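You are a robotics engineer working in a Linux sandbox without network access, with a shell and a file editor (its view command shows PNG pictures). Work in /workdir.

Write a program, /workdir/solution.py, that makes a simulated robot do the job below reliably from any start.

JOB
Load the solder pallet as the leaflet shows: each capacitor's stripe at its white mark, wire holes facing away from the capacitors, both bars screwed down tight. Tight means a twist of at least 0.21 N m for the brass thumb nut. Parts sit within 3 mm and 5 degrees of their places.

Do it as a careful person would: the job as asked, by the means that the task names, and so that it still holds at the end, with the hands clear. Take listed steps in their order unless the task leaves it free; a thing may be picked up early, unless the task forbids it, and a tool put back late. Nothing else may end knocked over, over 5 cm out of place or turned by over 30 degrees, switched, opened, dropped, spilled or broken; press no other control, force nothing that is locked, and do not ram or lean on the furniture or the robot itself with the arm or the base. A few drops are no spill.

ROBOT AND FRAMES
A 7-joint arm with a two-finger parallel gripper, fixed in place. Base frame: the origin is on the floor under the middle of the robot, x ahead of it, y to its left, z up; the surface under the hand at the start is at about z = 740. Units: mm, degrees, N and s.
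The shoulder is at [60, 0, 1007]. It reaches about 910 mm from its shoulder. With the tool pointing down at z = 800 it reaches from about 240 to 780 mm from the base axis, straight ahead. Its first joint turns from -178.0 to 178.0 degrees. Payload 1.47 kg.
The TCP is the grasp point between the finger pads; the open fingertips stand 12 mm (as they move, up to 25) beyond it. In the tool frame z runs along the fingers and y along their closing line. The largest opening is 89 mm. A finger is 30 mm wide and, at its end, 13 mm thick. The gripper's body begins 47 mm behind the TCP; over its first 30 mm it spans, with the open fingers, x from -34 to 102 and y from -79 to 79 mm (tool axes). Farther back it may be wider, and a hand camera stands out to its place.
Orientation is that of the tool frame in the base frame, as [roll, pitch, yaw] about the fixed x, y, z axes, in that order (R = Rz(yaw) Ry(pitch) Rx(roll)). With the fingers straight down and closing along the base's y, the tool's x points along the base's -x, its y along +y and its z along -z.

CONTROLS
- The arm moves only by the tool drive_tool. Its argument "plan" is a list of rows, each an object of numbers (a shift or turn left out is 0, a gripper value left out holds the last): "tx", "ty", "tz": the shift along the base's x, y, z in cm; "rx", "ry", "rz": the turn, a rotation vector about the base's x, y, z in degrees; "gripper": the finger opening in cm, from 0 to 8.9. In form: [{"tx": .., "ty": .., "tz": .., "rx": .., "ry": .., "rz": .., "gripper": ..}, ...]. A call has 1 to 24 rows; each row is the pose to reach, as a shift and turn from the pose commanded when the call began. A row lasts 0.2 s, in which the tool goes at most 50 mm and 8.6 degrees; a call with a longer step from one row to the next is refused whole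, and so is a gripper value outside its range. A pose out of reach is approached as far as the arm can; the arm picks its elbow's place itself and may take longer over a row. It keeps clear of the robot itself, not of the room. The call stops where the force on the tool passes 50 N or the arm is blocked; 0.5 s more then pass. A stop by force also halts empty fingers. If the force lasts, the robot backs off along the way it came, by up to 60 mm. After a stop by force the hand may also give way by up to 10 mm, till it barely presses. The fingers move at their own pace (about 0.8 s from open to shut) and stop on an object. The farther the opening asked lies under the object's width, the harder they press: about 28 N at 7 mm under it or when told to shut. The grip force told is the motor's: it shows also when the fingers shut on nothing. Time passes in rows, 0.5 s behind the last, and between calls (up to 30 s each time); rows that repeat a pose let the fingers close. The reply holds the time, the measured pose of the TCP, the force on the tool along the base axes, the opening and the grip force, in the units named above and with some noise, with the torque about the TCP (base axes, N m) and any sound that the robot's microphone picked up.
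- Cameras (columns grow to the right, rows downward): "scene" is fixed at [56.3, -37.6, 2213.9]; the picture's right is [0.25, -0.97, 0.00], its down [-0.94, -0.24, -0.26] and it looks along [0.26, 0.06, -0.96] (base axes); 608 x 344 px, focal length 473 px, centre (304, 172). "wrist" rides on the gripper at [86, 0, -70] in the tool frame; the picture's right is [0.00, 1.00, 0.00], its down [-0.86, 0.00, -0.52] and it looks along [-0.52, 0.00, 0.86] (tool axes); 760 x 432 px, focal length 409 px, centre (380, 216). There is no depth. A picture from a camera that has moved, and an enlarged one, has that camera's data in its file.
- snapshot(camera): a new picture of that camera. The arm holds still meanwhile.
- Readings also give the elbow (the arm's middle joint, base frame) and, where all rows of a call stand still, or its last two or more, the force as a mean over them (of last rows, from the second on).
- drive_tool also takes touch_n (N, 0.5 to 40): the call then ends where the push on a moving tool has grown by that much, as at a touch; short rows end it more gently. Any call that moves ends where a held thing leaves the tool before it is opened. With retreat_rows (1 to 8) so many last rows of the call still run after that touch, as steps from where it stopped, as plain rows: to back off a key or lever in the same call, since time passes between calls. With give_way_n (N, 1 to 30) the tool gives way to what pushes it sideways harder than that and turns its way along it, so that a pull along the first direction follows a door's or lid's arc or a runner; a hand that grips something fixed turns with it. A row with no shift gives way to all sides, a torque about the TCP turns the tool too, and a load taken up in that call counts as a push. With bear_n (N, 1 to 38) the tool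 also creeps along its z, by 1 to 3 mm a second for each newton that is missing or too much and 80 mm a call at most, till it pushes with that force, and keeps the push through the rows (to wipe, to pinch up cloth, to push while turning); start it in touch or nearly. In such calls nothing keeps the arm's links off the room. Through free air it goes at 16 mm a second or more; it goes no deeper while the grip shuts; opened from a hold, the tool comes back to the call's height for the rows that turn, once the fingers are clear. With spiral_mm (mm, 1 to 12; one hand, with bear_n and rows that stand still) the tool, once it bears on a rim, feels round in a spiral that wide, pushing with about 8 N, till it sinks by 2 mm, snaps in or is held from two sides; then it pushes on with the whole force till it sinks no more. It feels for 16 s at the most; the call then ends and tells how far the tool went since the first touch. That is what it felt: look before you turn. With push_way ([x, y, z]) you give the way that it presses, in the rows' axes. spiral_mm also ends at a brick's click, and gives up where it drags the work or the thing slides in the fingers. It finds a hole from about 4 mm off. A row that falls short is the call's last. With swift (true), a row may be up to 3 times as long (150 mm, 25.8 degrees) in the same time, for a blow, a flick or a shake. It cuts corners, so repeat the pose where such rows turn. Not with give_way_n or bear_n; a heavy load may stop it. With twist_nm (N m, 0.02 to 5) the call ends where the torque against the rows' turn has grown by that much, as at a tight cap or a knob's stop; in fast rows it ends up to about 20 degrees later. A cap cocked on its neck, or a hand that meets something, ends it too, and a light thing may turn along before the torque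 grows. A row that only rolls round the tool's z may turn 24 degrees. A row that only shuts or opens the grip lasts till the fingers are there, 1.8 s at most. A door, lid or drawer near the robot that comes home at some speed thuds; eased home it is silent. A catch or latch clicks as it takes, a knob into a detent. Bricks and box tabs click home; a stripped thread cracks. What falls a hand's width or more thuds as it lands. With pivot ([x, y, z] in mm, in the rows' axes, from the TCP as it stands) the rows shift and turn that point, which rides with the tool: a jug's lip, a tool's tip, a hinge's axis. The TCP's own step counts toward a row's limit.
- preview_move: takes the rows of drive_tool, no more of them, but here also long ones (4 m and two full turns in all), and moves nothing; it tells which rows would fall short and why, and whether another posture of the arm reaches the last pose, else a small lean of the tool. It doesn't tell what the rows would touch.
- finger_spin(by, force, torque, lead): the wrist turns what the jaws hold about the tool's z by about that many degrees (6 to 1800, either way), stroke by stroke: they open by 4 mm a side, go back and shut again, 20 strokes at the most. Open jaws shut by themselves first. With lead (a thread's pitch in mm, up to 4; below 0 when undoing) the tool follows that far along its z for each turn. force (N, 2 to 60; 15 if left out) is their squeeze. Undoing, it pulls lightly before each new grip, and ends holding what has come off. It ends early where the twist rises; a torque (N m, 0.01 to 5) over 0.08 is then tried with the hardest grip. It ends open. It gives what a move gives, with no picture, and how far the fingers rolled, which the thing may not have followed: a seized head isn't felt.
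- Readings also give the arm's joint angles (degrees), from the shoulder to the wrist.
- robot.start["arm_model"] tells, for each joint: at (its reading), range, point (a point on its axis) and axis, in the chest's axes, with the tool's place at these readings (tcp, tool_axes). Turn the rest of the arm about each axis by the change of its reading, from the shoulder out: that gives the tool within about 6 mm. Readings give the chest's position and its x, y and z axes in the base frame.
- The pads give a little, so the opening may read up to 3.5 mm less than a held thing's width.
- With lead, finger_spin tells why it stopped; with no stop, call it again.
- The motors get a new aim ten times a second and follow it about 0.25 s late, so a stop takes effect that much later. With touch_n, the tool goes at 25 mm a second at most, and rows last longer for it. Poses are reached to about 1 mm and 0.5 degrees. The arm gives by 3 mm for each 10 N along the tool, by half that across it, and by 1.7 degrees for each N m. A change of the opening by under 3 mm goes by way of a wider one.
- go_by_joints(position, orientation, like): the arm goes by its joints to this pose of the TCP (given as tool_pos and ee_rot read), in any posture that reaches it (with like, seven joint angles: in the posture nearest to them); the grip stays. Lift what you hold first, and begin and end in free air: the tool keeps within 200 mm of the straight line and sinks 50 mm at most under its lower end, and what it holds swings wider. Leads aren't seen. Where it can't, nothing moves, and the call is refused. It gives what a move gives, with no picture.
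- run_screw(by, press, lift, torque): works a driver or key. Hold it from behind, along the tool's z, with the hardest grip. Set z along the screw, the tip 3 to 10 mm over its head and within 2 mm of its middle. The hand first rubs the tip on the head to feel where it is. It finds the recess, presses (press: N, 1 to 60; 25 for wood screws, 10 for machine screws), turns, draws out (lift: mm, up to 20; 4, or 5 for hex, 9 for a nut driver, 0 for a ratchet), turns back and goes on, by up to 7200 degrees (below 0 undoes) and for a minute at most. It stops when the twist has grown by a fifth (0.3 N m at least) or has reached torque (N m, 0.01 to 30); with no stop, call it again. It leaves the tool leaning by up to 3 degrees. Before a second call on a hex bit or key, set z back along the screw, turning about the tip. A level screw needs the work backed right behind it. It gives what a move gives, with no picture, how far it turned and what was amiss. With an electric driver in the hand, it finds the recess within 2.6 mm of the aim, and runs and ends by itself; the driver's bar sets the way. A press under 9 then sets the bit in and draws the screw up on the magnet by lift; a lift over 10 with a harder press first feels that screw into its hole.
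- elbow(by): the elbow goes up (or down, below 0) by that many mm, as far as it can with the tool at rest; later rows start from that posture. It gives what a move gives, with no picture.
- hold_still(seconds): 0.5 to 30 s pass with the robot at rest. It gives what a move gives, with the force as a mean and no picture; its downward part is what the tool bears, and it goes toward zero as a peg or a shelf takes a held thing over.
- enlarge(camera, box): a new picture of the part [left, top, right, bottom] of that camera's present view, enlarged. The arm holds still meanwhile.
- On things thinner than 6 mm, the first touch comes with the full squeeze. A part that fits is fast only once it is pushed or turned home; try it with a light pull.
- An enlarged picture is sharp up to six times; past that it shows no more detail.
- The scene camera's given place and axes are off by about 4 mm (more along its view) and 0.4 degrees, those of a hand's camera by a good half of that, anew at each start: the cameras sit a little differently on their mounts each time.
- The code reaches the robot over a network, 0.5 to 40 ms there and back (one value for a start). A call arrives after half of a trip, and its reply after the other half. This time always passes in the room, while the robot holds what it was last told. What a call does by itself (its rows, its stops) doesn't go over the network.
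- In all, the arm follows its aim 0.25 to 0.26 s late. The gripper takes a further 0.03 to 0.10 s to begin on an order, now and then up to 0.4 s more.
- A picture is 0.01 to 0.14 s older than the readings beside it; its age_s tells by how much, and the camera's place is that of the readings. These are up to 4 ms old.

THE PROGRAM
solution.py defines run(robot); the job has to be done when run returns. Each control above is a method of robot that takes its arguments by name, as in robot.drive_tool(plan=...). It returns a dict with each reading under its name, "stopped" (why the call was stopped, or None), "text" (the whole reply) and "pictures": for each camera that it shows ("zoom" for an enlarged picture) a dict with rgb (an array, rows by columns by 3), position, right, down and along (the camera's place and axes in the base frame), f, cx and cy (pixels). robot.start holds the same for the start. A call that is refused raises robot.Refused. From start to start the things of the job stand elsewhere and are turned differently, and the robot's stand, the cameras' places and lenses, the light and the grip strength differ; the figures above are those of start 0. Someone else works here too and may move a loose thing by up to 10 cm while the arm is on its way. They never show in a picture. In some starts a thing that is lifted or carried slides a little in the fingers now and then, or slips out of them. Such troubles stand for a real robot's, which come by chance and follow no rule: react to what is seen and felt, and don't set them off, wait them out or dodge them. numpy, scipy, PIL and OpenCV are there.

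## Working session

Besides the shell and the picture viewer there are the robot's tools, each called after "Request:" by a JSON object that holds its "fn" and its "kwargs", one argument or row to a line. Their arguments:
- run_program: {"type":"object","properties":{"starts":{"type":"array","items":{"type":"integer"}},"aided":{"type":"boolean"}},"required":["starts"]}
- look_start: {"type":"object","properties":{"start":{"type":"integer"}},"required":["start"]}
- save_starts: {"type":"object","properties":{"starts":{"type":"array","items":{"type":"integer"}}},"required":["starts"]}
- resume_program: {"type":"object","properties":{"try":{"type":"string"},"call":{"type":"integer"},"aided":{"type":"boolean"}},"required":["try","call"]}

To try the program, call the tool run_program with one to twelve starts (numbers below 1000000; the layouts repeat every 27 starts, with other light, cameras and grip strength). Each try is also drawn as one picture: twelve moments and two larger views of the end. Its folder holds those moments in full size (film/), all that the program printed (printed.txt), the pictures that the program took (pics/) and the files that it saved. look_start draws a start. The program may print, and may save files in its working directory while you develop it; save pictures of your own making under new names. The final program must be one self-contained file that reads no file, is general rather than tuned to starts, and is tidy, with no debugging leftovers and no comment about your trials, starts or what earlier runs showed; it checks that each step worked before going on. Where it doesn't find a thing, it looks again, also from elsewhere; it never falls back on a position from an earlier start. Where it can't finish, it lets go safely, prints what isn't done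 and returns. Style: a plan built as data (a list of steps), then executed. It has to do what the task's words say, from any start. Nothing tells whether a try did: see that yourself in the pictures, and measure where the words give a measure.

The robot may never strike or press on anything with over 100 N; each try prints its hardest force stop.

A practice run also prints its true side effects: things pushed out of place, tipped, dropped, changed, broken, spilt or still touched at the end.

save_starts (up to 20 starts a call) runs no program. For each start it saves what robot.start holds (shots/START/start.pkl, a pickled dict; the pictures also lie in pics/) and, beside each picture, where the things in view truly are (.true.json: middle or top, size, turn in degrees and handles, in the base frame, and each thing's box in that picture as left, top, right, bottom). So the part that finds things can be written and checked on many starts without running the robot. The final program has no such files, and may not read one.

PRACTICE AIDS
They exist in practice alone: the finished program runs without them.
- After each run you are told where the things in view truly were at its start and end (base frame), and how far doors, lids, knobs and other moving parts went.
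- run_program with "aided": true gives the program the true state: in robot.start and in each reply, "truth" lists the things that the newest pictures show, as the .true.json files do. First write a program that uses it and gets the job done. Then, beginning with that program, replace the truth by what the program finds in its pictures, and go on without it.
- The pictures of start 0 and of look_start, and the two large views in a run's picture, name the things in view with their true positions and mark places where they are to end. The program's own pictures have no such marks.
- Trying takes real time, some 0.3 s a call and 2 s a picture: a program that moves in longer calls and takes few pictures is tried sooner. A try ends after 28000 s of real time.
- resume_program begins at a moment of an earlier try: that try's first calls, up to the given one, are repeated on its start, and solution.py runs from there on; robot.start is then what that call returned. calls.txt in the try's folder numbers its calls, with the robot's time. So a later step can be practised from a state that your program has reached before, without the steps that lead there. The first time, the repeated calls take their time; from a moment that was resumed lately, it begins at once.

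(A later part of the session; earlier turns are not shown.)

```bash
cd /workdir && wc -l src/*.py
```

```text
    96 src/00_head.py
    16 src/05_debug.py
   124 src/10_shapes.py
   179 src/15_models.py
    31 src/17_colour.py
   273 src/20_vision.py
   317 src/25_scene.py
   173 src/30_arm.py
    54 src/32_eye.py
   175 src/35_grasp.py
    81 src/40_pilot.py
   146 src/42_scout.py
   170 src/44_hand.py
   207 src/46_work.py
    51 src/50_plan.py
  2093 total
```

```bash
cd /workdir && cat src/00_head.py src/15_models.py src/17_colour.py
```

```text
"""Loads the solder pallet: boards, relays, capacitors, terminal blocks, bars and thumb nuts.

Every thing is found by matching a model of its edges and colours with pictures of the wrist
camera. Poses are 4 x 4 matrices in the base frame; lengths are in mm and angles in degrees.
"""
from collections import namedtuple
from contextlib import suppress
from functools import lru_cache
from itertools import product

import cv2
import numpy as np
from scipy.ndimage import gaussian_filter1d
from scipy.optimize import least_squares
from scipy.spatial import ConvexHull
from scipy.spatial.transform import Rotation

TABLE_Z = 740.0
SHOULDER = np.array([60.0, 0.0, 1007.0])
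UP = np.array([0.0, 0.0, 1.0])


class Trouble(Exception):
    """A step did not work out; the message tells what was seen or felt."""


# ---------------------------------------------------------------- poses

def shift(x=0.0, y=0.0, z=0.0):
    pose = np.eye(4)
    pose[:3, 3] = x, y, z
    return pose


def spin(vector):
    """The pose that turns by a rotation vector."""
    pose = np.eye(4)
    pose[:3, :3] = Rotation.from_rotvec(vector, degrees=True).as_matrix()
    return pose


def turn(axis, angle):
    return spin(np.eye(3)["xyz".index(axis)] * angle)


def inverse(pose):
    return np.linalg.inv(pose)


def carry(pose, points):
    return np.asarray(points, float) @ pose[:3, :3].T + pose[:3, 3]


def turn_between(a, b):
    """The rotation vector, in base axes, that takes pose a to pose b."""
    return Rotation.from_matrix(b[:3, :3] @ a[:3, :3].T).as_rotvec(degrees=True)


def turned_about(pose, point, vector):
    return shift(*point) @ spin(vector) @ shift(*-np.asarray(point)) @ pose


def norm(vector):
    return float(np.linalg.norm(vector))


def unit(vectors):
    return vectors / (np.linalg.norm(vectors, axis=-1, keepdims=True) + 1e-12)


def dot(a, b):
    return (a * b).sum(-1, keepdims=True)


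def angle_about(axis, a, b):
    """The angle from a to b round an axis."""
    return np.degrees(np.arctan2(dot(np.cross(a, b), axis), dot(a, b)))


def wrap(angle):
    return (angle + 180.0) % 360.0 - 180.0


def bearing(vector):
    return float(np.degrees(np.arctan2(vector[1], vector[0])))


def lean_of(pose):
    """The angle between the pose's z axis and the vertical."""
    return float(np.degrees(np.arccos(np.clip(pose[2, 2], -1, 1))))


def fingertip(gap):
    """How far the fingertips stand beyond the TCP; they swing on 55 mm links."""
    return np.sqrt(55.0 ** 2 - ((gap - 18.0) / 2) ** 2) - 29.7



PLATE, BOARD, POST, BAR, STUD = 11.0, 1.6, 43.0, 12.0, 67.2
POCKETS = [(-68.9, 55.9), (68.9, 55.9), (-68.9, -55.9), (68.9, -55.9)]
RELAY_SEAT, CAPACITOR_SEAT, TERMINAL_SEAT = (-38, 0), (39, 18), (39, -25)
POST_ROWS, PIN_SPACING = (-106.8, 30.9), 112.8
RELAY_PINS, TERMINAL_SCREWS = (-17, 0, 17), (-9, -3, 3, 9)
STRIPE_WIDTH = 49  # degrees


def pallet_shape():
    """Seen from the robot, x runs to the right and y away; the yellow strip is at the near edge."""
    shape = Shape(5, 20)
    shape.box(0, 0, 298.8, 254.2, 0, PLATE, False)
    shape.outline(corners(0, 0, 298.8, 254.2, PLATE))
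    for x, y in POCKETS:
        shape.fence(x, y, 120.8, 80.9, 5.1, PLATE, PLATE + 3.7, 0.9)
        shape.paint("grey", patch(x, y, 90, 56, PLATE, 3, 3))
    shape.outline(corners(-37.5, -117.9, 105.3, 16.3, PLATE))
    shape.paint("yellow", patch(-37.5, -117.9, 96, 7, PLATE, 12, 2))
    shape.outline(corners(89.9, -117.9, 55.4, 14.7, PLATE))
    shape.step = 2.5
    for x in POST_ROWS:
        for y in (-PIN_SPACING, 0, PIN_SPACING):
            shape.tube(x, y, 5.8, PLATE, POST - 0.3)
            shape.tube(x, y, 2.85, POST, 58 if y else STUD - 1)
            shape.ring(x, y, 5.8, PLATE)
            shape.ring(x, y, 5.9, POST - 0.3)
        shape.ring(x, 0, 2, STUD)
    return shape


def tray_shape():
    shape = Shape(8, 30)
    shape.box(0, 0, 219, 307, 0, 12)
    for x in (108, 38, -30, -108):
        shape.box(x, 0, 3.5, 299, 12, 18)
        shape.paint("dark", patch(x, 0, 0, 280, 18, 1, 8))
    for side in (-1, 1):
        shape.box(0, side * 151.4, 219, 4.3, 12, 20)
        shape.box(0, side * 169.7, 80, 5.6, 15.5, 22, False)
        for x in (-39, 39):
            shape.box(x, side * 161, 5.6, 16, 10, 21, False)
    for x in (73, 4, -69):
        shape.paint("pale", patch(x, 0, 40, 260, 12, 2, 6))
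    return shape


def leaflet_shape():
    """The sheet stands on its lower edge and leans back."""
    shape = Shape(8)
    back = turn("x", 60)
    face = carry(back, corners(0, 148.5, 420, 297, 0))
    shape.solid(face, face * [1, 1, 0] + [0, 6, -1])
    shape.line(face[0], face[1])
    for foot, top in ((face[0], face[3]), (face[1], face[2])):
        shape.line(foot, (2 * foot + top) / 3)
    shape.outline(carry(back, corners(136, 45.5, 80, 69, 0)))
    shape.paint("dark", carry(back, np.vstack([patch(136, 45, 64, 56, 0, 5, 4), patch(5, 45, 50, 30, 0, 4, 3)])))
    for x in (-190, -76, 80, 190):
        shape.paint("pale", carry(back, patch(x, 42, 0, 52, 0, 1, 6)))
    return shape


def board_shape():
    shape = Shape(2.5, 10)
    shape.box(0, 0, 120, 80, 0, BOARD)
    shape.fence(*RELAY_SEAT, 32.7, 50.7, 3.3, BOARD, BOARD + 6.9, 1)
    shape.fence(*TERMINAL_SEAT, 26.6, 14.6, 3.3, BOARD, BOARD + 6, 1)
    shape.ring(*CAPACITOR_SEAT, 14.4, BOARD + 6.6)
    shape.ring(*CAPACITOR_SEAT, 11.35, BOARD + 5.6)
    shape.solid(circle(*CAPACITOR_SEAT, 14.4, BOARD, 12), circle(*CAPACITOR_SEAT, 14.4, BOARD + 5.6, 12))
    shape.box(3, 0, 17.7, 26.3, BOARD, 25.6)
    for side in (-1, 1):
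        shape.line([3 + side * 5.6, -13, 25.6], [3 + side * 5.6, 13, 25.6])
        shape.paint("pale", patch(-38 + side * 18.3, 0, 0, 48, BOARD + 6.9, 1, 4))
    shape.outline(corners(39, -0.2, 10.3, 8, BOARD))
    shape.paint("green", np.vstack([patch(0, 35, 108, 0, BOARD, 9, 1), patch(5, -34, 20, 0, BOARD, 3, 1),
                                    patch(-38, 0, 0, 40, BOARD, 1, 3), patch(56, 5, 0, 20, BOARD, 1, 3)]))
    shape.paint("yellow", patch(3, 0, 5, 20, 25.6, 2, 4))
    shape.paint("dark", circle(*CAPACITOR_SEAT, 13, BOARD + 6.6, 6))
    return shape


def relay_shape(colour):
    shape = Shape(2)
    shape.box(0, 0, 31.6, 49.6, 0, 29.6)
    shape.outline(corners(0, 0, 31.7, 49.7, 8.7))
    for side in (-1, 1):
        shape.markings_on((side, 0, 0), [corners(3.3, y, 6.6, 4.9, 15.9 * side)[:, ::-1] for y in RELAY_PINS])
        shape.markings_on(-UP, [corners(11.9 * side, y, 8, 4.9, 0) for y in RELAY_PINS])
    for angle, height in ((0, 14.8), (90, 15.8), (180, 14.8), (270, 15.8)):
        face = np.vstack([patch(0, 0, 24, 17, height, 2, 2), patch(0, 0, 24, 45, height, 3, 2)])
        shape.paint(colour, carry(shift(z=14.8) @ turn("y", angle), face))
    shape.paint(colour, np.vstack([patch(0, 0, 16, 49.6, z, 2, 2) for z in (6.8, 22.8)]))
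    return shape


def capacitor_shape():
    """The stripe is on the side of -y."""
    shape = Shape(1.5)
    shape.tube(0, 0, 10.95, 0, 28.9)
    shape.solid(circle(0, 0, 10, 28, 12), circle(0, 0, 10, 30, 12))
    for radius, z in ((10.85, 0.85), (11, 5.2), (10.95, 28.9), (10, 29.9), (8.5, 30)):
        shape.ring(0, 0, radius, z)
    shape.paint("pale", circle(0, 0, 2.5, 30, 3))
    shape.paint("metal", circle(0, 0, 6, 30, 8))
    sleeve = np.vstack([circle(0, 0, 6, 0, 8), circle(0, 0, 11, 8, 12), circle(0, 0, 11, 24, 12), circle(0, 0, 9.8, 29.6, 12)])
    shape.paint("maroon", sleeve[sleeve[:, 1] > -7])
    return shape


def terminal_shape():
    """The wire holes are on the side of -y, under the sloping edge."""
    shape = Shape(1.5)
    profile = [(-6.9, 0), (6.9, 0), (6.9, 19.9), (-2, 19.9), (-6.9, 15)]
    shape.prism(*(np.column_stack([np.full(5, x), profile]) for x in (-12.9, 12.9)))
    shape.markings_on((0, -1, 0), [corners(x, 10.6, 4, 5.3, -7.2)[:, [0, 2, 1]] for x in TERMINAL_SCREWS])
    for x in TERMINAL_SCREWS:
        shape.ring(x, 2.65, 2.1, 20.2)
        shape.paint("plain", [[x, 2.65, 20.4]])
        shape.paint("dark", [[x, -6.9, 9.7], [x, -6.9, 11.5]])
    shape.paint("lime", np.vstack([patch(0, -1.5, 18, 0, 20, 4, 1), patch(0, -4.5, 18, 0, 17.5, 4, 1)]))
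    shape.paint("green", np.vstack([patch(0, 0, 18, 7, 0, 4, 2), patch(0, -6.9, 18, 0, 5.5, 4, 1),
                                    *[patch(0, 6.9, 18, 0, z, 4, 1) for z in (7, 11, 15)],
                                    *[patch(0, 0, 26, 6, z, 2, 2) for z in (6, 13)]]))
    return shape


def bar_shape():
    shape = Shape(3)
    shape.box(0, 0, 23.7, 246, 0, 11.7)
    for y in (-PIN_SPACING, 0, PIN_SPACING):
        shape.ring(0, y, 3.7, 11.8)
        shape.ring(0, y, 3.7, -0.1)
    for z in (0, 11.8):
        shape.paint("red", patch(0, 0, 15, 230, z, 2, 12))
    shape.paint("red", patch(0, 0, 24, 230, 6, 2, 8))
    return shape


def nut_shape():
    shape = Shape(1.5)
    shape.tube(0, 0, 13.7, 6.5, 18.3)
    shape.tube(0, 0, 7.7, 0, 6.5)
    for radius, z in ((13.7, 18.3), (3.3, 18.3), (13.7, 6.5), (7.7, 0), (3.3, 0)):
        shape.ring(0, 0, radius, z)
    shape.paint("yellow", np.vstack([circle(0, 0, 10.5, 18.3, 8), circle(0, 0, 6.5, 18.3, 6),
                                    circle(0, 0, 13.8, 12.5, 8), circle(0, 0, 11, 6.5, 8)]))
    return shape


PALLET, TRAY, LEAFLET = pallet_shape(), tray_shape(), leaflet_shape()

# count: how many there are. colour, blob: the patch (and its radius) that gives one away from afar.
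# period: the turn after which it looks the same, 0 if round. rests: how it can lie, upright first.
# grips: (the closing line's bearing in its own frame, or None for its z; the width there); middle: of the grip.
# likes: the turns after which it looks nearly the same.
Kind = namedtuple("Kind", "name shape count colour blob period rests grips middle likes", defaults=[()])
UPRIGHT, OVERTURNED = np.eye(4), turn("x", 180)


def relay_kind(colour, count):
    return Kind(f"{colour} relay", relay_shape(colour), count, colour, 16, 180,
                [UPRIGHT, turn("y", 90), turn("x", 90), OVERTURNED], [(0, 32), (90, 50), (None, 30)], (0, 0, 14),
                [turn("y", angle) for angle in (90, 180, 270)])


BOARDS = Kind("board", board_shape(), 4, "green", 36, 360, [UPRIGHT], [(90, 26.2), (0, 18)], (3, 0, 13))
BLUE_RELAYS, BLACK_RELAYS, SPARE_RELAYS = relay_kind("blue", 2), relay_kind("black", 2), relay_kind("orange", 1)
CAPACITORS = Kind("capacitor", capacitor_shape(), 4, "maroon", 10, 0, [UPRIGHT, turn("x", 90), OVERTURNED],
                  [*((angle, 22) for angle in range(0, 180, 15)), (None, 30)], (0, 0, 15), [OVERTURNED])
TERMINALS = Kind("terminal block", terminal_shape(), 4, "lime", 8, 360,
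                 [UPRIGHT, turn("x", -90), turn("x", 90), turn("y", 90), turn("y", -90), OVERTURNED],
                 [(0, 26), (90, 14), (None, 20)], (0, 0, 10), [turn(axis, 180) for axis in "xyz"])
BARS = Kind("bar", bar_shape(), 2, "red", 11, 180, [UPRIGHT, turn("y", 90)], [(0, 24), (None, 12)], (0, 0, 4.5))
NUTS = Kind("thumb nut", nut_shape(), 2, "yellow", 12, 0, [UPRIGHT, OVERTURNED, turn("x", 90)],
            [*((angle, 27.4) for angle in range(0, 180, 15)), (None, 18.3)], (0, 0, 9), [OVERTURNED])
KINDS = [BOARDS, BARS, SPARE_RELAYS, BLUE_RELAYS, NUTS, TERMINALS, BLACK_RELAYS, CAPACITORS]


# ---------------------------------------------------------------- pictures and matching

# Hue, saturation and brightness of each colour, as (none, full, full, none); the pallet's brightness is 1.
ANY = (-999, -998, 998, 999)
COLOURS = {
    "grey": (ANY, (-2, -1, 0.25, 0.35), (0.5, 0.7, 1.4, 1.7)),
    "pale": (ANY, (-2, -1, 0.17, 0.25), (0.9, 1.25, 98, 99)),
    "metal": (ANY, (-2, -1, 0.17, 0.25), (0.5, 0.8, 98, 99)),
    "plain": (ANY, (-2, -1, 0.22, 0.33), ANY),
    "dark": (ANY, ANY, (-2, -1, 0.7, 1.0)),
    "black": (ANY, (-2, -1, 0.22, 0.35), (-2, -1, 0.75, 1.15)),
    "red": ((-25, -12, 12, 20), (0.3, 0.5, 2, 3), (0.3, 0.5, 98, 99)),
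    "maroon": ((-45, -25, 22, 36), (0.07, 0.17, 0.6, 0.75), (-2, -1, 1.2, 1.7)),
    "orange": ((10, 17, 31, 37), (0.35, 0.5, 2, 3), (0.5, 0.9, 98, 99)),
    "yellow": ((26, 34, 62, 75), (0.3, 0.5, 2, 3), ANY),
    "lime": ((85, 100, 130, 144), (0.12, 0.3, 2, 3), ANY),
    "green": ((85, 100, 160, 180), (0.1, 0.28, 2, 3), ANY),
    "mat": ((178, 188, 210, 218), (0.11, 0.17, 0.36, 0.46), (0.5, 0.7, 98, 99)),
    "blue": ((206, 214, 240, 260), (0.17, 0.36, 2, 3), ANY),
}


def likeness(rgb, colour, grey):
    """How much each pixel looks like a colour, 0 to 1; grey is the pallet's colour in this light."""
    balanced = (rgb * np.array([1.04, 1.0, 0.88]) / grey).astype(np.float32)
    hsv = cv2.cvtColor(balanced.reshape(1, -1, 3), cv2.COLOR_RGB2HSV).reshape(rgb.shape)
    hsv[..., 0] = (hsv[..., 0] + 60) % 360 - 60
    return np.prod([np.interp(hsv[..., i], bounds, (0, 1, 1, 0)) for i, bounds in enumerate(COLOURS[colour])],
                   axis=0, dtype=np.float32)
```

```bash
cd /workdir && cat src/10_shapes.py src/20_vision.py
```

```text
# ---------------------------------------------------------------- models of the things

def corners(x, y, length, width, z):
    return np.array([[x + i * length / 2, y + j * width / 2, z]
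                     for i, j in ((-1, -1), (1, -1), (1, 1), (-1, 1))])


def circle(x, y, radius, z, count):
    angles = np.arange(count) * 2 * np.pi / count
    return np.stack([x + radius * np.cos(angles), y + radius * np.sin(angles), np.full(count, z)], 1)


def patch(x, y, length, width, z, columns, rows):
    u, v = np.meshgrid(np.linspace(-0.5, 0.5, columns) * length, np.linspace(-0.5, 0.5, rows) * width)
    return np.stack([x + u.ravel(), y + v.ravel(), np.full(u.size, z)], 1)


class Shape:
    """A thing's edges, coloured spots and convex solids, in its own frame (origin under its middle).

    Edge points lie step apart. Up to the height of its deck it is a floor that other things may lie on.
    """

    def __init__(self, step, deck=0.0):
        self.step, self.deck = step, deck
        self.points, self.tangents = np.zeros((0, 3)), np.zeros((0, 3))
        self.spots, self.colours = np.zeros((0, 3)), np.zeros(0, str)
        self.markings, self.tubes, self.solids, self.vertices = [], [], [], np.zeros((0, 3))
        self.planes = np.zeros((0, 14, 4))

    @property
    def middle(self):
        return (self.points.min(0) + self.points.max(0)) / 2

    def line(self, a, b):
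        a, b = np.asarray(a, float), np.asarray(b, float)
        count = int(norm(b - a) / self.step + 0.37) + 1
        self.points = np.vstack([self.points, a + np.outer((np.arange(count) + 0.5) / count, b - a)])
        self.tangents = np.vstack([self.tangents, np.tile(unit(b - a), (count, 1))])

    def outline(self, points):
        for a, b in zip(points, np.roll(points, -1, 0)):
            self.line(a, b)

    def markings_on(self, facing, outlines):
        """Outlines on a face; they count only while that face is seen fairly from the front."""
        start = len(self.points)
        for points in outlines:
            self.outline(points)
        self.markings.append((slice(start, len(self.points)), facing))

    def ring(self, x, y, radius, z):
        points = circle(x, y, radius, z, max(10, int(2 * np.pi * radius / self.step)))
        self.points = np.vstack([self.points, points])
        self.tangents = np.vstack([self.tangents, unit(np.cross(UP, points - [x, y, z]))])

    def paint(self, colour, points):
        self.spots = np.vstack([self.spots, points])
        self.colours = np.concatenate([self.colours, [colour] * len(points)])

    def solid(self, near, far):
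        """A prism between two like outlines: it hides what is behind it and is in the hand's way."""
        vertices = np.vstack([near, far])
        planes = np.unique(ConvexHull(vertices).equations.round(4), axis=0)
        self.planes = np.vstack([self.planes, [np.resize(planes, (14, 4))]])
        self.vertices = np.vstack([self.vertices, vertices])
        self.solids.append(vertices)

    def prism(self, near, far):
        self.solid(near, far)
        self.outline(near)
        self.outline(far)
        for a, b in zip(near, far):
            self.line(a, b)

    def box(self, x, y, length, width, low, high, edges=True):
        (self.prism if edges else self.solid)(corners(x, y, length, width, low), corners(x, y, length, width, high))

    def tube(self, x, y, radius, low, high):
        self.tubes.append((x, y, radius, low, high))
        self.solid(circle(x, y, radius, low, 12), circle(x, y, radius, high, 12))

    def fence(self, x, y, length, width, wall, low, high, bevel):
        """A low wall round a rectangular seat of the given inner size."""
        self.outline(corners(x, y, length + 2 * wall, width + 2 * wall, high))
        self.outline(corners(x, y, length + 2 * wall, width + 2 * wall, low))
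        self.outline(corners(x, y, length, width, high - bevel))
        self.outline(corners(x, y, length, width, low))
        for side in (-1, 1):
            self.box(x + side * (length + wall) / 2, y, wall, width + 2 * wall, low, high - bevel, False)
            self.box(x, y + side * (width + wall) / 2, length + 2 * wall, wall, low, high - bevel, False)

    def edges_from(self, eye):
        """Edge points and their tangents, with the contours of round bodies as the eye sees them."""
        counted = np.ones(len(self.points), bool)
        for part, facing in self.markings:
            counted[part] = unit(eye - self.points[part.start]) @ facing > 0.25
        points, tangents = [self.points[counted]], [self.tangents[counted]]
        for x, y, radius, low, high in self.tubes:
            towards = eye[:2] - [x, y]
            if norm(towards) > 1.5 * radius:
                count = int((high - low) / self.step + 0.37) + 1
                heights = low + (high - low) * (np.arange(count) + 0.5) / count
                for side in (-1, 1):
                    angle = np.radians(bearing(towards)) + side * np.arccos(radius / norm(towards))
                    points.append([x + radius * np.cos(angle), y + radius * np.sin(angle), 0] + np.outer(heights, UP))
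                    tangents.append(np.tile(UP, (count, 1)))
        return np.vstack(points), np.vstack(tangents)

    def contains(self, points):
        return (np.einsum("spj,nj->nsp", self.planes[..., :3], points) + self.planes[..., 3] < 0).all(2).any(1)

    def hides(self, points, eye, margin=-0.3):
        """Which lines of sight, from points to the eye (own frame), pass through a solid."""
        normals = self.planes[..., :3].reshape(-1, 3).T
        offsets = self.planes[..., 3].ravel() - margin
        start = (points @ normals + offsets).reshape(len(points), len(self.planes), 14)
        rise = (eye @ normals + offsets).reshape(-1, 14) - start
        crossing = -start / np.where(abs(rise) < 1e-9, 1e-9, rise)
        entry = np.where(rise < 0, crossing, 0).max(2).clip(0)
        leaving = np.where(rise >= 0, crossing, 1).min(2).clip(None, 1)
        return (entry < leaving).any(1)



def finger_shape(gap):
    shape = Shape(50, -99)
    for side in (-1, 1):
        shape.box(0, side * (gap / 2 + 7.5), 33, 14.5, -45, fingertip(gap) + 0.5, False)
        shape.box(0, side * (gap / 2 + 16), 36, 30, -45, fingertip(gap) - 33, False)
    return shape


class Picture:
    """A picture with its camera's pose, and the hand as it stood when it was taken."""

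    def __init__(self, data, tool, gap):
        self.rgb = cv2.GaussianBlur(np.asarray(data["rgb"], np.float32), (0, 0), 0.6)
        self.f, self.centre = data["f"], np.array([data["cx"], data["cy"]]) - 0.5
        self.told = shift(*data["position"])
        self.told[:3, :3] = Rotation.from_matrix(np.stack([data["right"], data["down"], data["along"]], 1)).as_matrix()
        self.reading, self.fingers = tool, finger_shape(gap)
        self.camera, self.tool = self.told, tool
        self.grey = np.full(3, 110.0)

    @property
    def eye(self):
        return self.camera[:3, 3]

    def project(self, points):
        local = carry(inverse(self.camera), points)
        return self.centre + self.f * local[..., :2] / np.maximum(local[..., 2:], 1.0)

    def on_level(self, pixels, z):
        """The points at height z that these pixels show."""
        flat = (np.asarray(pixels, float) - self.centre) / self.f
        rays = np.concatenate([flat, np.ones_like(flat[..., :1])], -1) @ self.camera[:3, :3].T
        return self.eye + rays * (z - self.eye[2]) / rays[..., 2:]

    def scale(self, points):
        """Pixels for each mm at these points."""
        return self.f / np.maximum((np.asarray(points) - self.eye) @ self.camera[:3, 2], 1.0)

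    def shows(self, points, others=()):
        """Which points lie in the picture, hidden by neither the fingers nor the other things."""
        if others is None:
            return np.ones(len(points), bool)
        pixels = self.project(points)
        seen = ((pixels > 3) & (pixels < np.array(self.rgb.shape[1::-1]) - 4)).all(1)
        for shape, pose in [(self.fingers, self.tool), *others]:
            back = inverse(pose)
            seen[seen] = ~shape.hides(carry(back, points[seen]), carry(back, self.eye), 0.3)
        return seen

    def clear_of(self, others):
        """A mask of the picture without the fingers and the other things."""
        mask = np.ones(self.rgb.shape[:2], np.float32)
        for shape, pose in [(self.fingers, self.tool), *others]:
            for solid in (solid for solid in shape.solids if solid[:, 2].max() > shape.deck):
                pixels = self.project(carry(pose, solid)).clip(-2e4, 2e4)
                cv2.fillConvexPoly(mask, cv2.convexHull(np.rint(pixels).astype(np.int32)), 0)
        return cv2.erode(mask, np.ones((3, 3)))

    def colours_at(self, pixels):
        pixels = np.asarray(pixels, np.float32)
        flat = pixels.reshape(len(pixels), -1, 2)
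        values = cv2.remap(self.rgb, flat, None, cv2.INTER_LINEAR, borderMode=cv2.BORDER_REPLICATE)
        return values.reshape(*pixels.shape[:-1], 3)

    def edges_of(self, shape, pose, others=()):
        """The visible edge points of a thing (base frame) and their normals in the picture."""
        eye = carry(inverse(pose), self.eye)
        points, tangents = shape.edges_from(eye)
        keep = ~shape.hides(points, eye)
        points, tangents = carry(pose, points[keep]), tangents[keep] @ pose[:3, :3].T
        along = self.project(points + tangents) - self.project(points)
        keep = self.shows(points, others) & (np.linalg.norm(along, axis=1) > 0.3 * self.scale(points))
        return points[keep], unit(along[keep])[:, ::-1] * [-1, 1]

    def spots_of(self, shape, pose, others=()):
        """The coloured spots of a thing that are seen, and not just grazed (base frame), and their colours."""
        eye = carry(inverse(pose), self.eye)
        keep = ~shape.hides(shape.spots + 2 * unit(eye - shape.spots), eye, 0.5)
        points, colours = carry(pose, shape.spots[keep]), shape.colours[keep]
        keep = self.shows(points, others)
        return points[keep], colours[keep]


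def steps_across(picture, points, normals, reach):
    """For each edge point the four plainest colour steps along its normal: offsets (mm), strengths."""
    scale = picture.scale(points)
    stride = max(0.7, reach * float(np.median(scale)) / 18)
    half = int(reach * np.median(scale) / stride) + 4
    offsets = np.arange(-half, half + 1) * stride
    sideways = np.linspace(-1, 1, 5)[:, None] * np.clip(0.4 * scale, 1.0, 3.0)[:, None, None] * (normals[:, None, ::-1] * [-1, 1])
    pixels = (picture.project(points)[:, None, None] + offsets[:, None, None] * normals[:, None, None] + sideways[:, None])
    profile = picture.colours_at(pixels).mean(2)
    step = np.linalg.norm(profile[:, 2:] - profile[:, :-2], axis=2) / (2 * min(stride, 1.5))
    step /= profile[:, 1:-1].mean(2) + 0.5 * picture.grey.mean()
    before, peak, after = step[:, :-2], step[:, 1:-1], step[:, 2:]
    place = offsets[2:-2] + stride * (0.5 * (after - before) / (2 * peak - before - after + 1e-9)).clip(-1, 1)
    strength = np.where((peak >= before) & (peak > after), peak ** 2 / (peak ** 2 + 0.035 ** 2), 0)
    best = np.argsort(-strength, 1)[:, :4]
    return np.take_along_axis(place, best, 1) / scale[:, None], np.take_along_axis(strength, best, 1)


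def sight_normals(picture, points, normals):
    """The directions in the room in which a shift of a point moves it along its normal in the picture."""
    flat = (picture.project(points) - picture.centre) / picture.f
    return np.column_stack([normals, -(normals * flat).sum(1)]) @ picture.camera[:3, :3].T


def solve_steps(jacobian, offsets, strengths, start, spread, widths):
    """The change of the unknowns that lays the edges on the colour steps, narrowing in on them."""
    change = np.zeros(len(spread))
    prior = np.diag(1 / np.maximum(spread, 1e-4) ** 2)
    for width in widths:
        misses = offsets - (jacobian @ change)[:, None]
        weights = strengths * np.exp(-0.5 * (misses / width) ** 2)
        weights /= weights.sum(1, keepdims=True) + 0.25
        weighted = jacobian.T / (8 * width ** 2)
        change += np.linalg.solve((weighted * weights.sum(1)) @ jacobian + prior,
                                  weighted @ (weights * misses).sum(1) - prior @ (start + change))
    return change


FLAT = (5, 5, 0, 0, 0, 10)
FREE = (5, 5, 5, 10, 10, 10)


def refine(shape, pose, pictures, spread=FLAT, axes=np.eye(3), reach=2.0, others=()):
    """Fits a pose to the edges; spread tells how far it may shift along and turn about the axes."""
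    spread, total = np.array(spread, float), np.zeros(6)
    for reach in (reach, reach / 2, reach / 3):
        pivot = carry(pose, shape.middle)
        rows, finest = [], 0.12
        for picture in pictures:
            points, normals = picture.edges_of(shape, pose, others)
            if len(points) >= 8:
                sight = sight_normals(picture, points, normals)
                jacobian = np.hstack([sight @ axes, np.radians(np.cross(points - pivot, sight) @ axes)])
                rows.append((jacobian, *steps_across(picture, points, normals, reach)))
                finest = max(finest, 0.8 / picture.scale(pivot))
        if not rows:
            break
        widths = np.geomspace(max(reach / 2, finest), max(reach / 5, finest), 8)
        change = solve_steps(*map(np.vstack, zip(*rows)), total, spread, widths)
        pose = shift(*axes @ change[:3]) @ turned_about(pose, pivot, axes @ change[3:])
        total += change
    return pose


def edge_agreement(shape, pose, pictures, others=()):
    """How well the pictures bear out a pose by its edges, 0 to 1."""
    edges = []
    for picture in pictures:
        points, normals = picture.edges_of(shape, pose, others)
        if len(points):
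            width = np.maximum(0.4, 1.1 / picture.scale(points))[:, None]
            offsets, strengths = steps_across(picture, points, normals, 1.5 * float(width.mean()))
            edges.extend((strengths * np.exp(-0.5 * (offsets / width) ** 2)).max(1))
    return float(np.mean(edges)) if len(edges) > 15 else 0.0


def colour_agreement(shape, pose, pictures, others=()):
    spots = []
    for picture in pictures:
        points, colours = picture.spots_of(shape, pose, others)
        for colour in set(colours):
            spots.extend(likeness(picture.colours_at(picture.project(points[colours == colour])), colour, picture.grey))
    return float(np.mean(spots)) if len(spots) > 3 else 0.0


def score_of(shape, pose, pictures, others=(), glare=0.0):
    """Edges and colours together; glare is the share of the colours that is taken on trust."""
    return edge_agreement(shape, pose, pictures, others) * (glare + (1 - glare) * colour_agreement(shape, pose, pictures, others))


def slide(shape, poses, picture, radius, grain, others=()):
    """Slides each pose up to radius over the picture, in steps of about grain, to where it matches best."""
    middle = carry(poses[0], shape.middle)
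    zoom = min(1.0, 1 / (grain * picture.scale(middle)))
    span = int(radius * picture.scale(middle) * zoom) + 1
    outline = picture.project(np.vstack([carry(pose, np.vstack([shape.points, shape.spots])) for pose in poses]))
    size = np.array(picture.rgb.shape[1::-1])
    corner = np.floor(np.maximum(outline.min(0), -size) * zoom).astype(int) - span - 4
    extent = np.ceil(np.minimum(outline.max(0), 2 * size) * zoom).astype(int) + span + 5 - corner
    if extent.min() < 2 * span + 2:
        return [(0.0, None)] * len(poses)
    warp = np.array([[zoom, 0, -corner[0]], [0, zoom, -corner[1]]], float)
    smooth = cv2.GaussianBlur(picture.rgb, (0, 0), 0.4 / zoom) if zoom < 0.8 else picture.rgb
    rgb = cv2.warpAffine(smooth, warp, tuple(map(int, extent)), borderMode=cv2.BORDER_REPLICATE)
    inside = cv2.warpAffine(picture.clear_of(others), warp, tuple(map(int, extent)))
    dx, dy = (cv2.Sobel(rgb, -1, *order) / 8 for order in ((1, 0), (0, 1)))
    light = (rgb.mean(2) + 0.5 * picture.grey.mean()) ** 2
    xx, xy, yy = ((a * b).sum(2) / light for a, b in ((dx, dx), (dx, dy), (dy, dy)))
    maps = {}
    for way in range(12):
        c, s = np.cos(way * np.pi / 12), np.sin(way * np.pi / 12)
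        share = (c * c * xx + 2 * c * s * xy + s * s * yy) / (xx + yy + 1e-9)
        strength = (share ** 4 * (xx + yy) / (xx + yy + 0.05 ** 2)).astype(np.float32)
        maps[way] = (strength - 0.6 * cv2.GaussianBlur(strength, (0, 0), 3)) * inside
    for colour in set(shape.colours):
        maps[colour] = likeness(rgb, colour, picture.grey) * inside

    def summed(points, keys):
        total, count = np.zeros((2 * span + 1,) * 2, np.float32), 1e-9
        for (u, v), key in zip(np.rint(picture.project(points) * zoom).astype(int) - corner - span, keys):
            if 0 <= u < extent[0] - 2 * span and 0 <= v < extent[1] - 2 * span:
                total += maps[key][v:v + 2 * span + 1, u:u + 2 * span + 1]
                count += 1
        return total / count

    def matched(pose):
        points, normals = picture.edges_of(shape, pose, None)
        if len(points) < 12:
            return 0.0, None
        few = slice(None, None, len(points) // 300 + 1)
        ways = np.rint(np.arctan2(normals[:, 1], normals[:, 0]) * 12 / np.pi).astype(int) % 12
        scores = summed(points[few], ways[few]) + 0.5 * summed(*picture.spots_of(shape, pose, None))
        v, u = np.unravel_index(scores.argmax(), scores.shape)
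        middle = carry(pose, shape.middle)
        moved = picture.on_level(picture.project(middle) + np.array([u - span, v - span]) / zoom, middle[2])
        return float(scores[v, u]), shift(*moved - middle) @ pose

    return [matched(pose) for pose in poses]


def search(shape, poses, picture, radius, grain, others=(), keep=1):
    """The few poses that match best once they are slid: (score, pose)."""
    found = [item for item in slide(shape, poses, picture, radius, grain, others) if item[1] is not None]
    return sorted(found, key=lambda item: -item[0])[:keep]


def calibrate(shape, pose, pictures):
    """How the camera really sits on its mount, the pose of a thing that all pictures show, and each one's miss."""
    def poses(values):
        return shift(*values[:3]) @ spin(values[3:6]), shift(*values[6:8]) @ pose @ turn("z", values[8])

    def misses(values):
        mount, thing = poses(values)
        for picture, camera in zip(pictures, cameras):
            picture.camera = camera @ mount
        return [((picture.project(carry(thing, points)) - pixels) / scale).ravel() / np.sqrt(len(points))
                for picture, (points, pixels, scale) in zip(pictures, seen)]

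    def residuals(values):
        return np.concatenate([values[:6] / [3, 3, 3, 0.25, 0.25, 0.25], *(miss / doubt for miss, doubt in zip(misses(values), doubts))])

    values, cameras = np.zeros(9), [picture.camera for picture in pictures]
    for radius in (14, 0):
        seen, doubts = [], np.ones(len(pictures))
        for picture in pictures:
            fitted = poses(values)[1]
            if radius:
                fitted = search(shape, [shift(z=z) @ fitted for z in (-3, 0, 3)], picture, radius, 1.2)[0][1]
            for reach in (2.5, 1.5):
                fitted = refine(shape, fitted, [picture], (3, 3, 3, 0.5, 0.5, 0.7), reach=reach)
            points = picture.edges_of(shape, fitted)[0][::5]
            seen.append((carry(inverse(fitted), points), picture.project(points), picture.scale(points)[:, None]))
        for _ in range(4):
            values = least_squares(residuals, values).x
            doubts = np.hypot(0.2, 0.6 * np.array([norm(miss) for miss in misses(values)]))
    return *poses(values), [norm(miss) for miss in misses(values)]


def stripe_in(picture, pose):
    """Finds both edges of the stripe on an upright capacitor's rim: (their contrast, the pose turned to suit)."""
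    rings = np.array([circle(0, 0, radius, 30, 720) for radius in (8.9, 9.3, 9.7)])
    light = picture.colours_at(picture.project(carry(pose, rings)))[..., 1:].mean((0, 2))
    slope = gaussian_filter1d(np.log(light + 0.2 * picture.grey.mean()), 4, order=1, mode="wrap")
    rising, falling = np.roll(slope, STRIPE_WIDTH), -np.roll(slope, -STRIPE_WIDTH)
    contrast = np.minimum(rising, falling)
    near = contrast.argmax() + np.arange(-10, 11)
    middle = np.mean([near[edge[near % 720].argmax()] for edge in (rising, falling)])
    return 10 * float(contrast.max()), pose @ turn("z", middle / 2 + 90)
```

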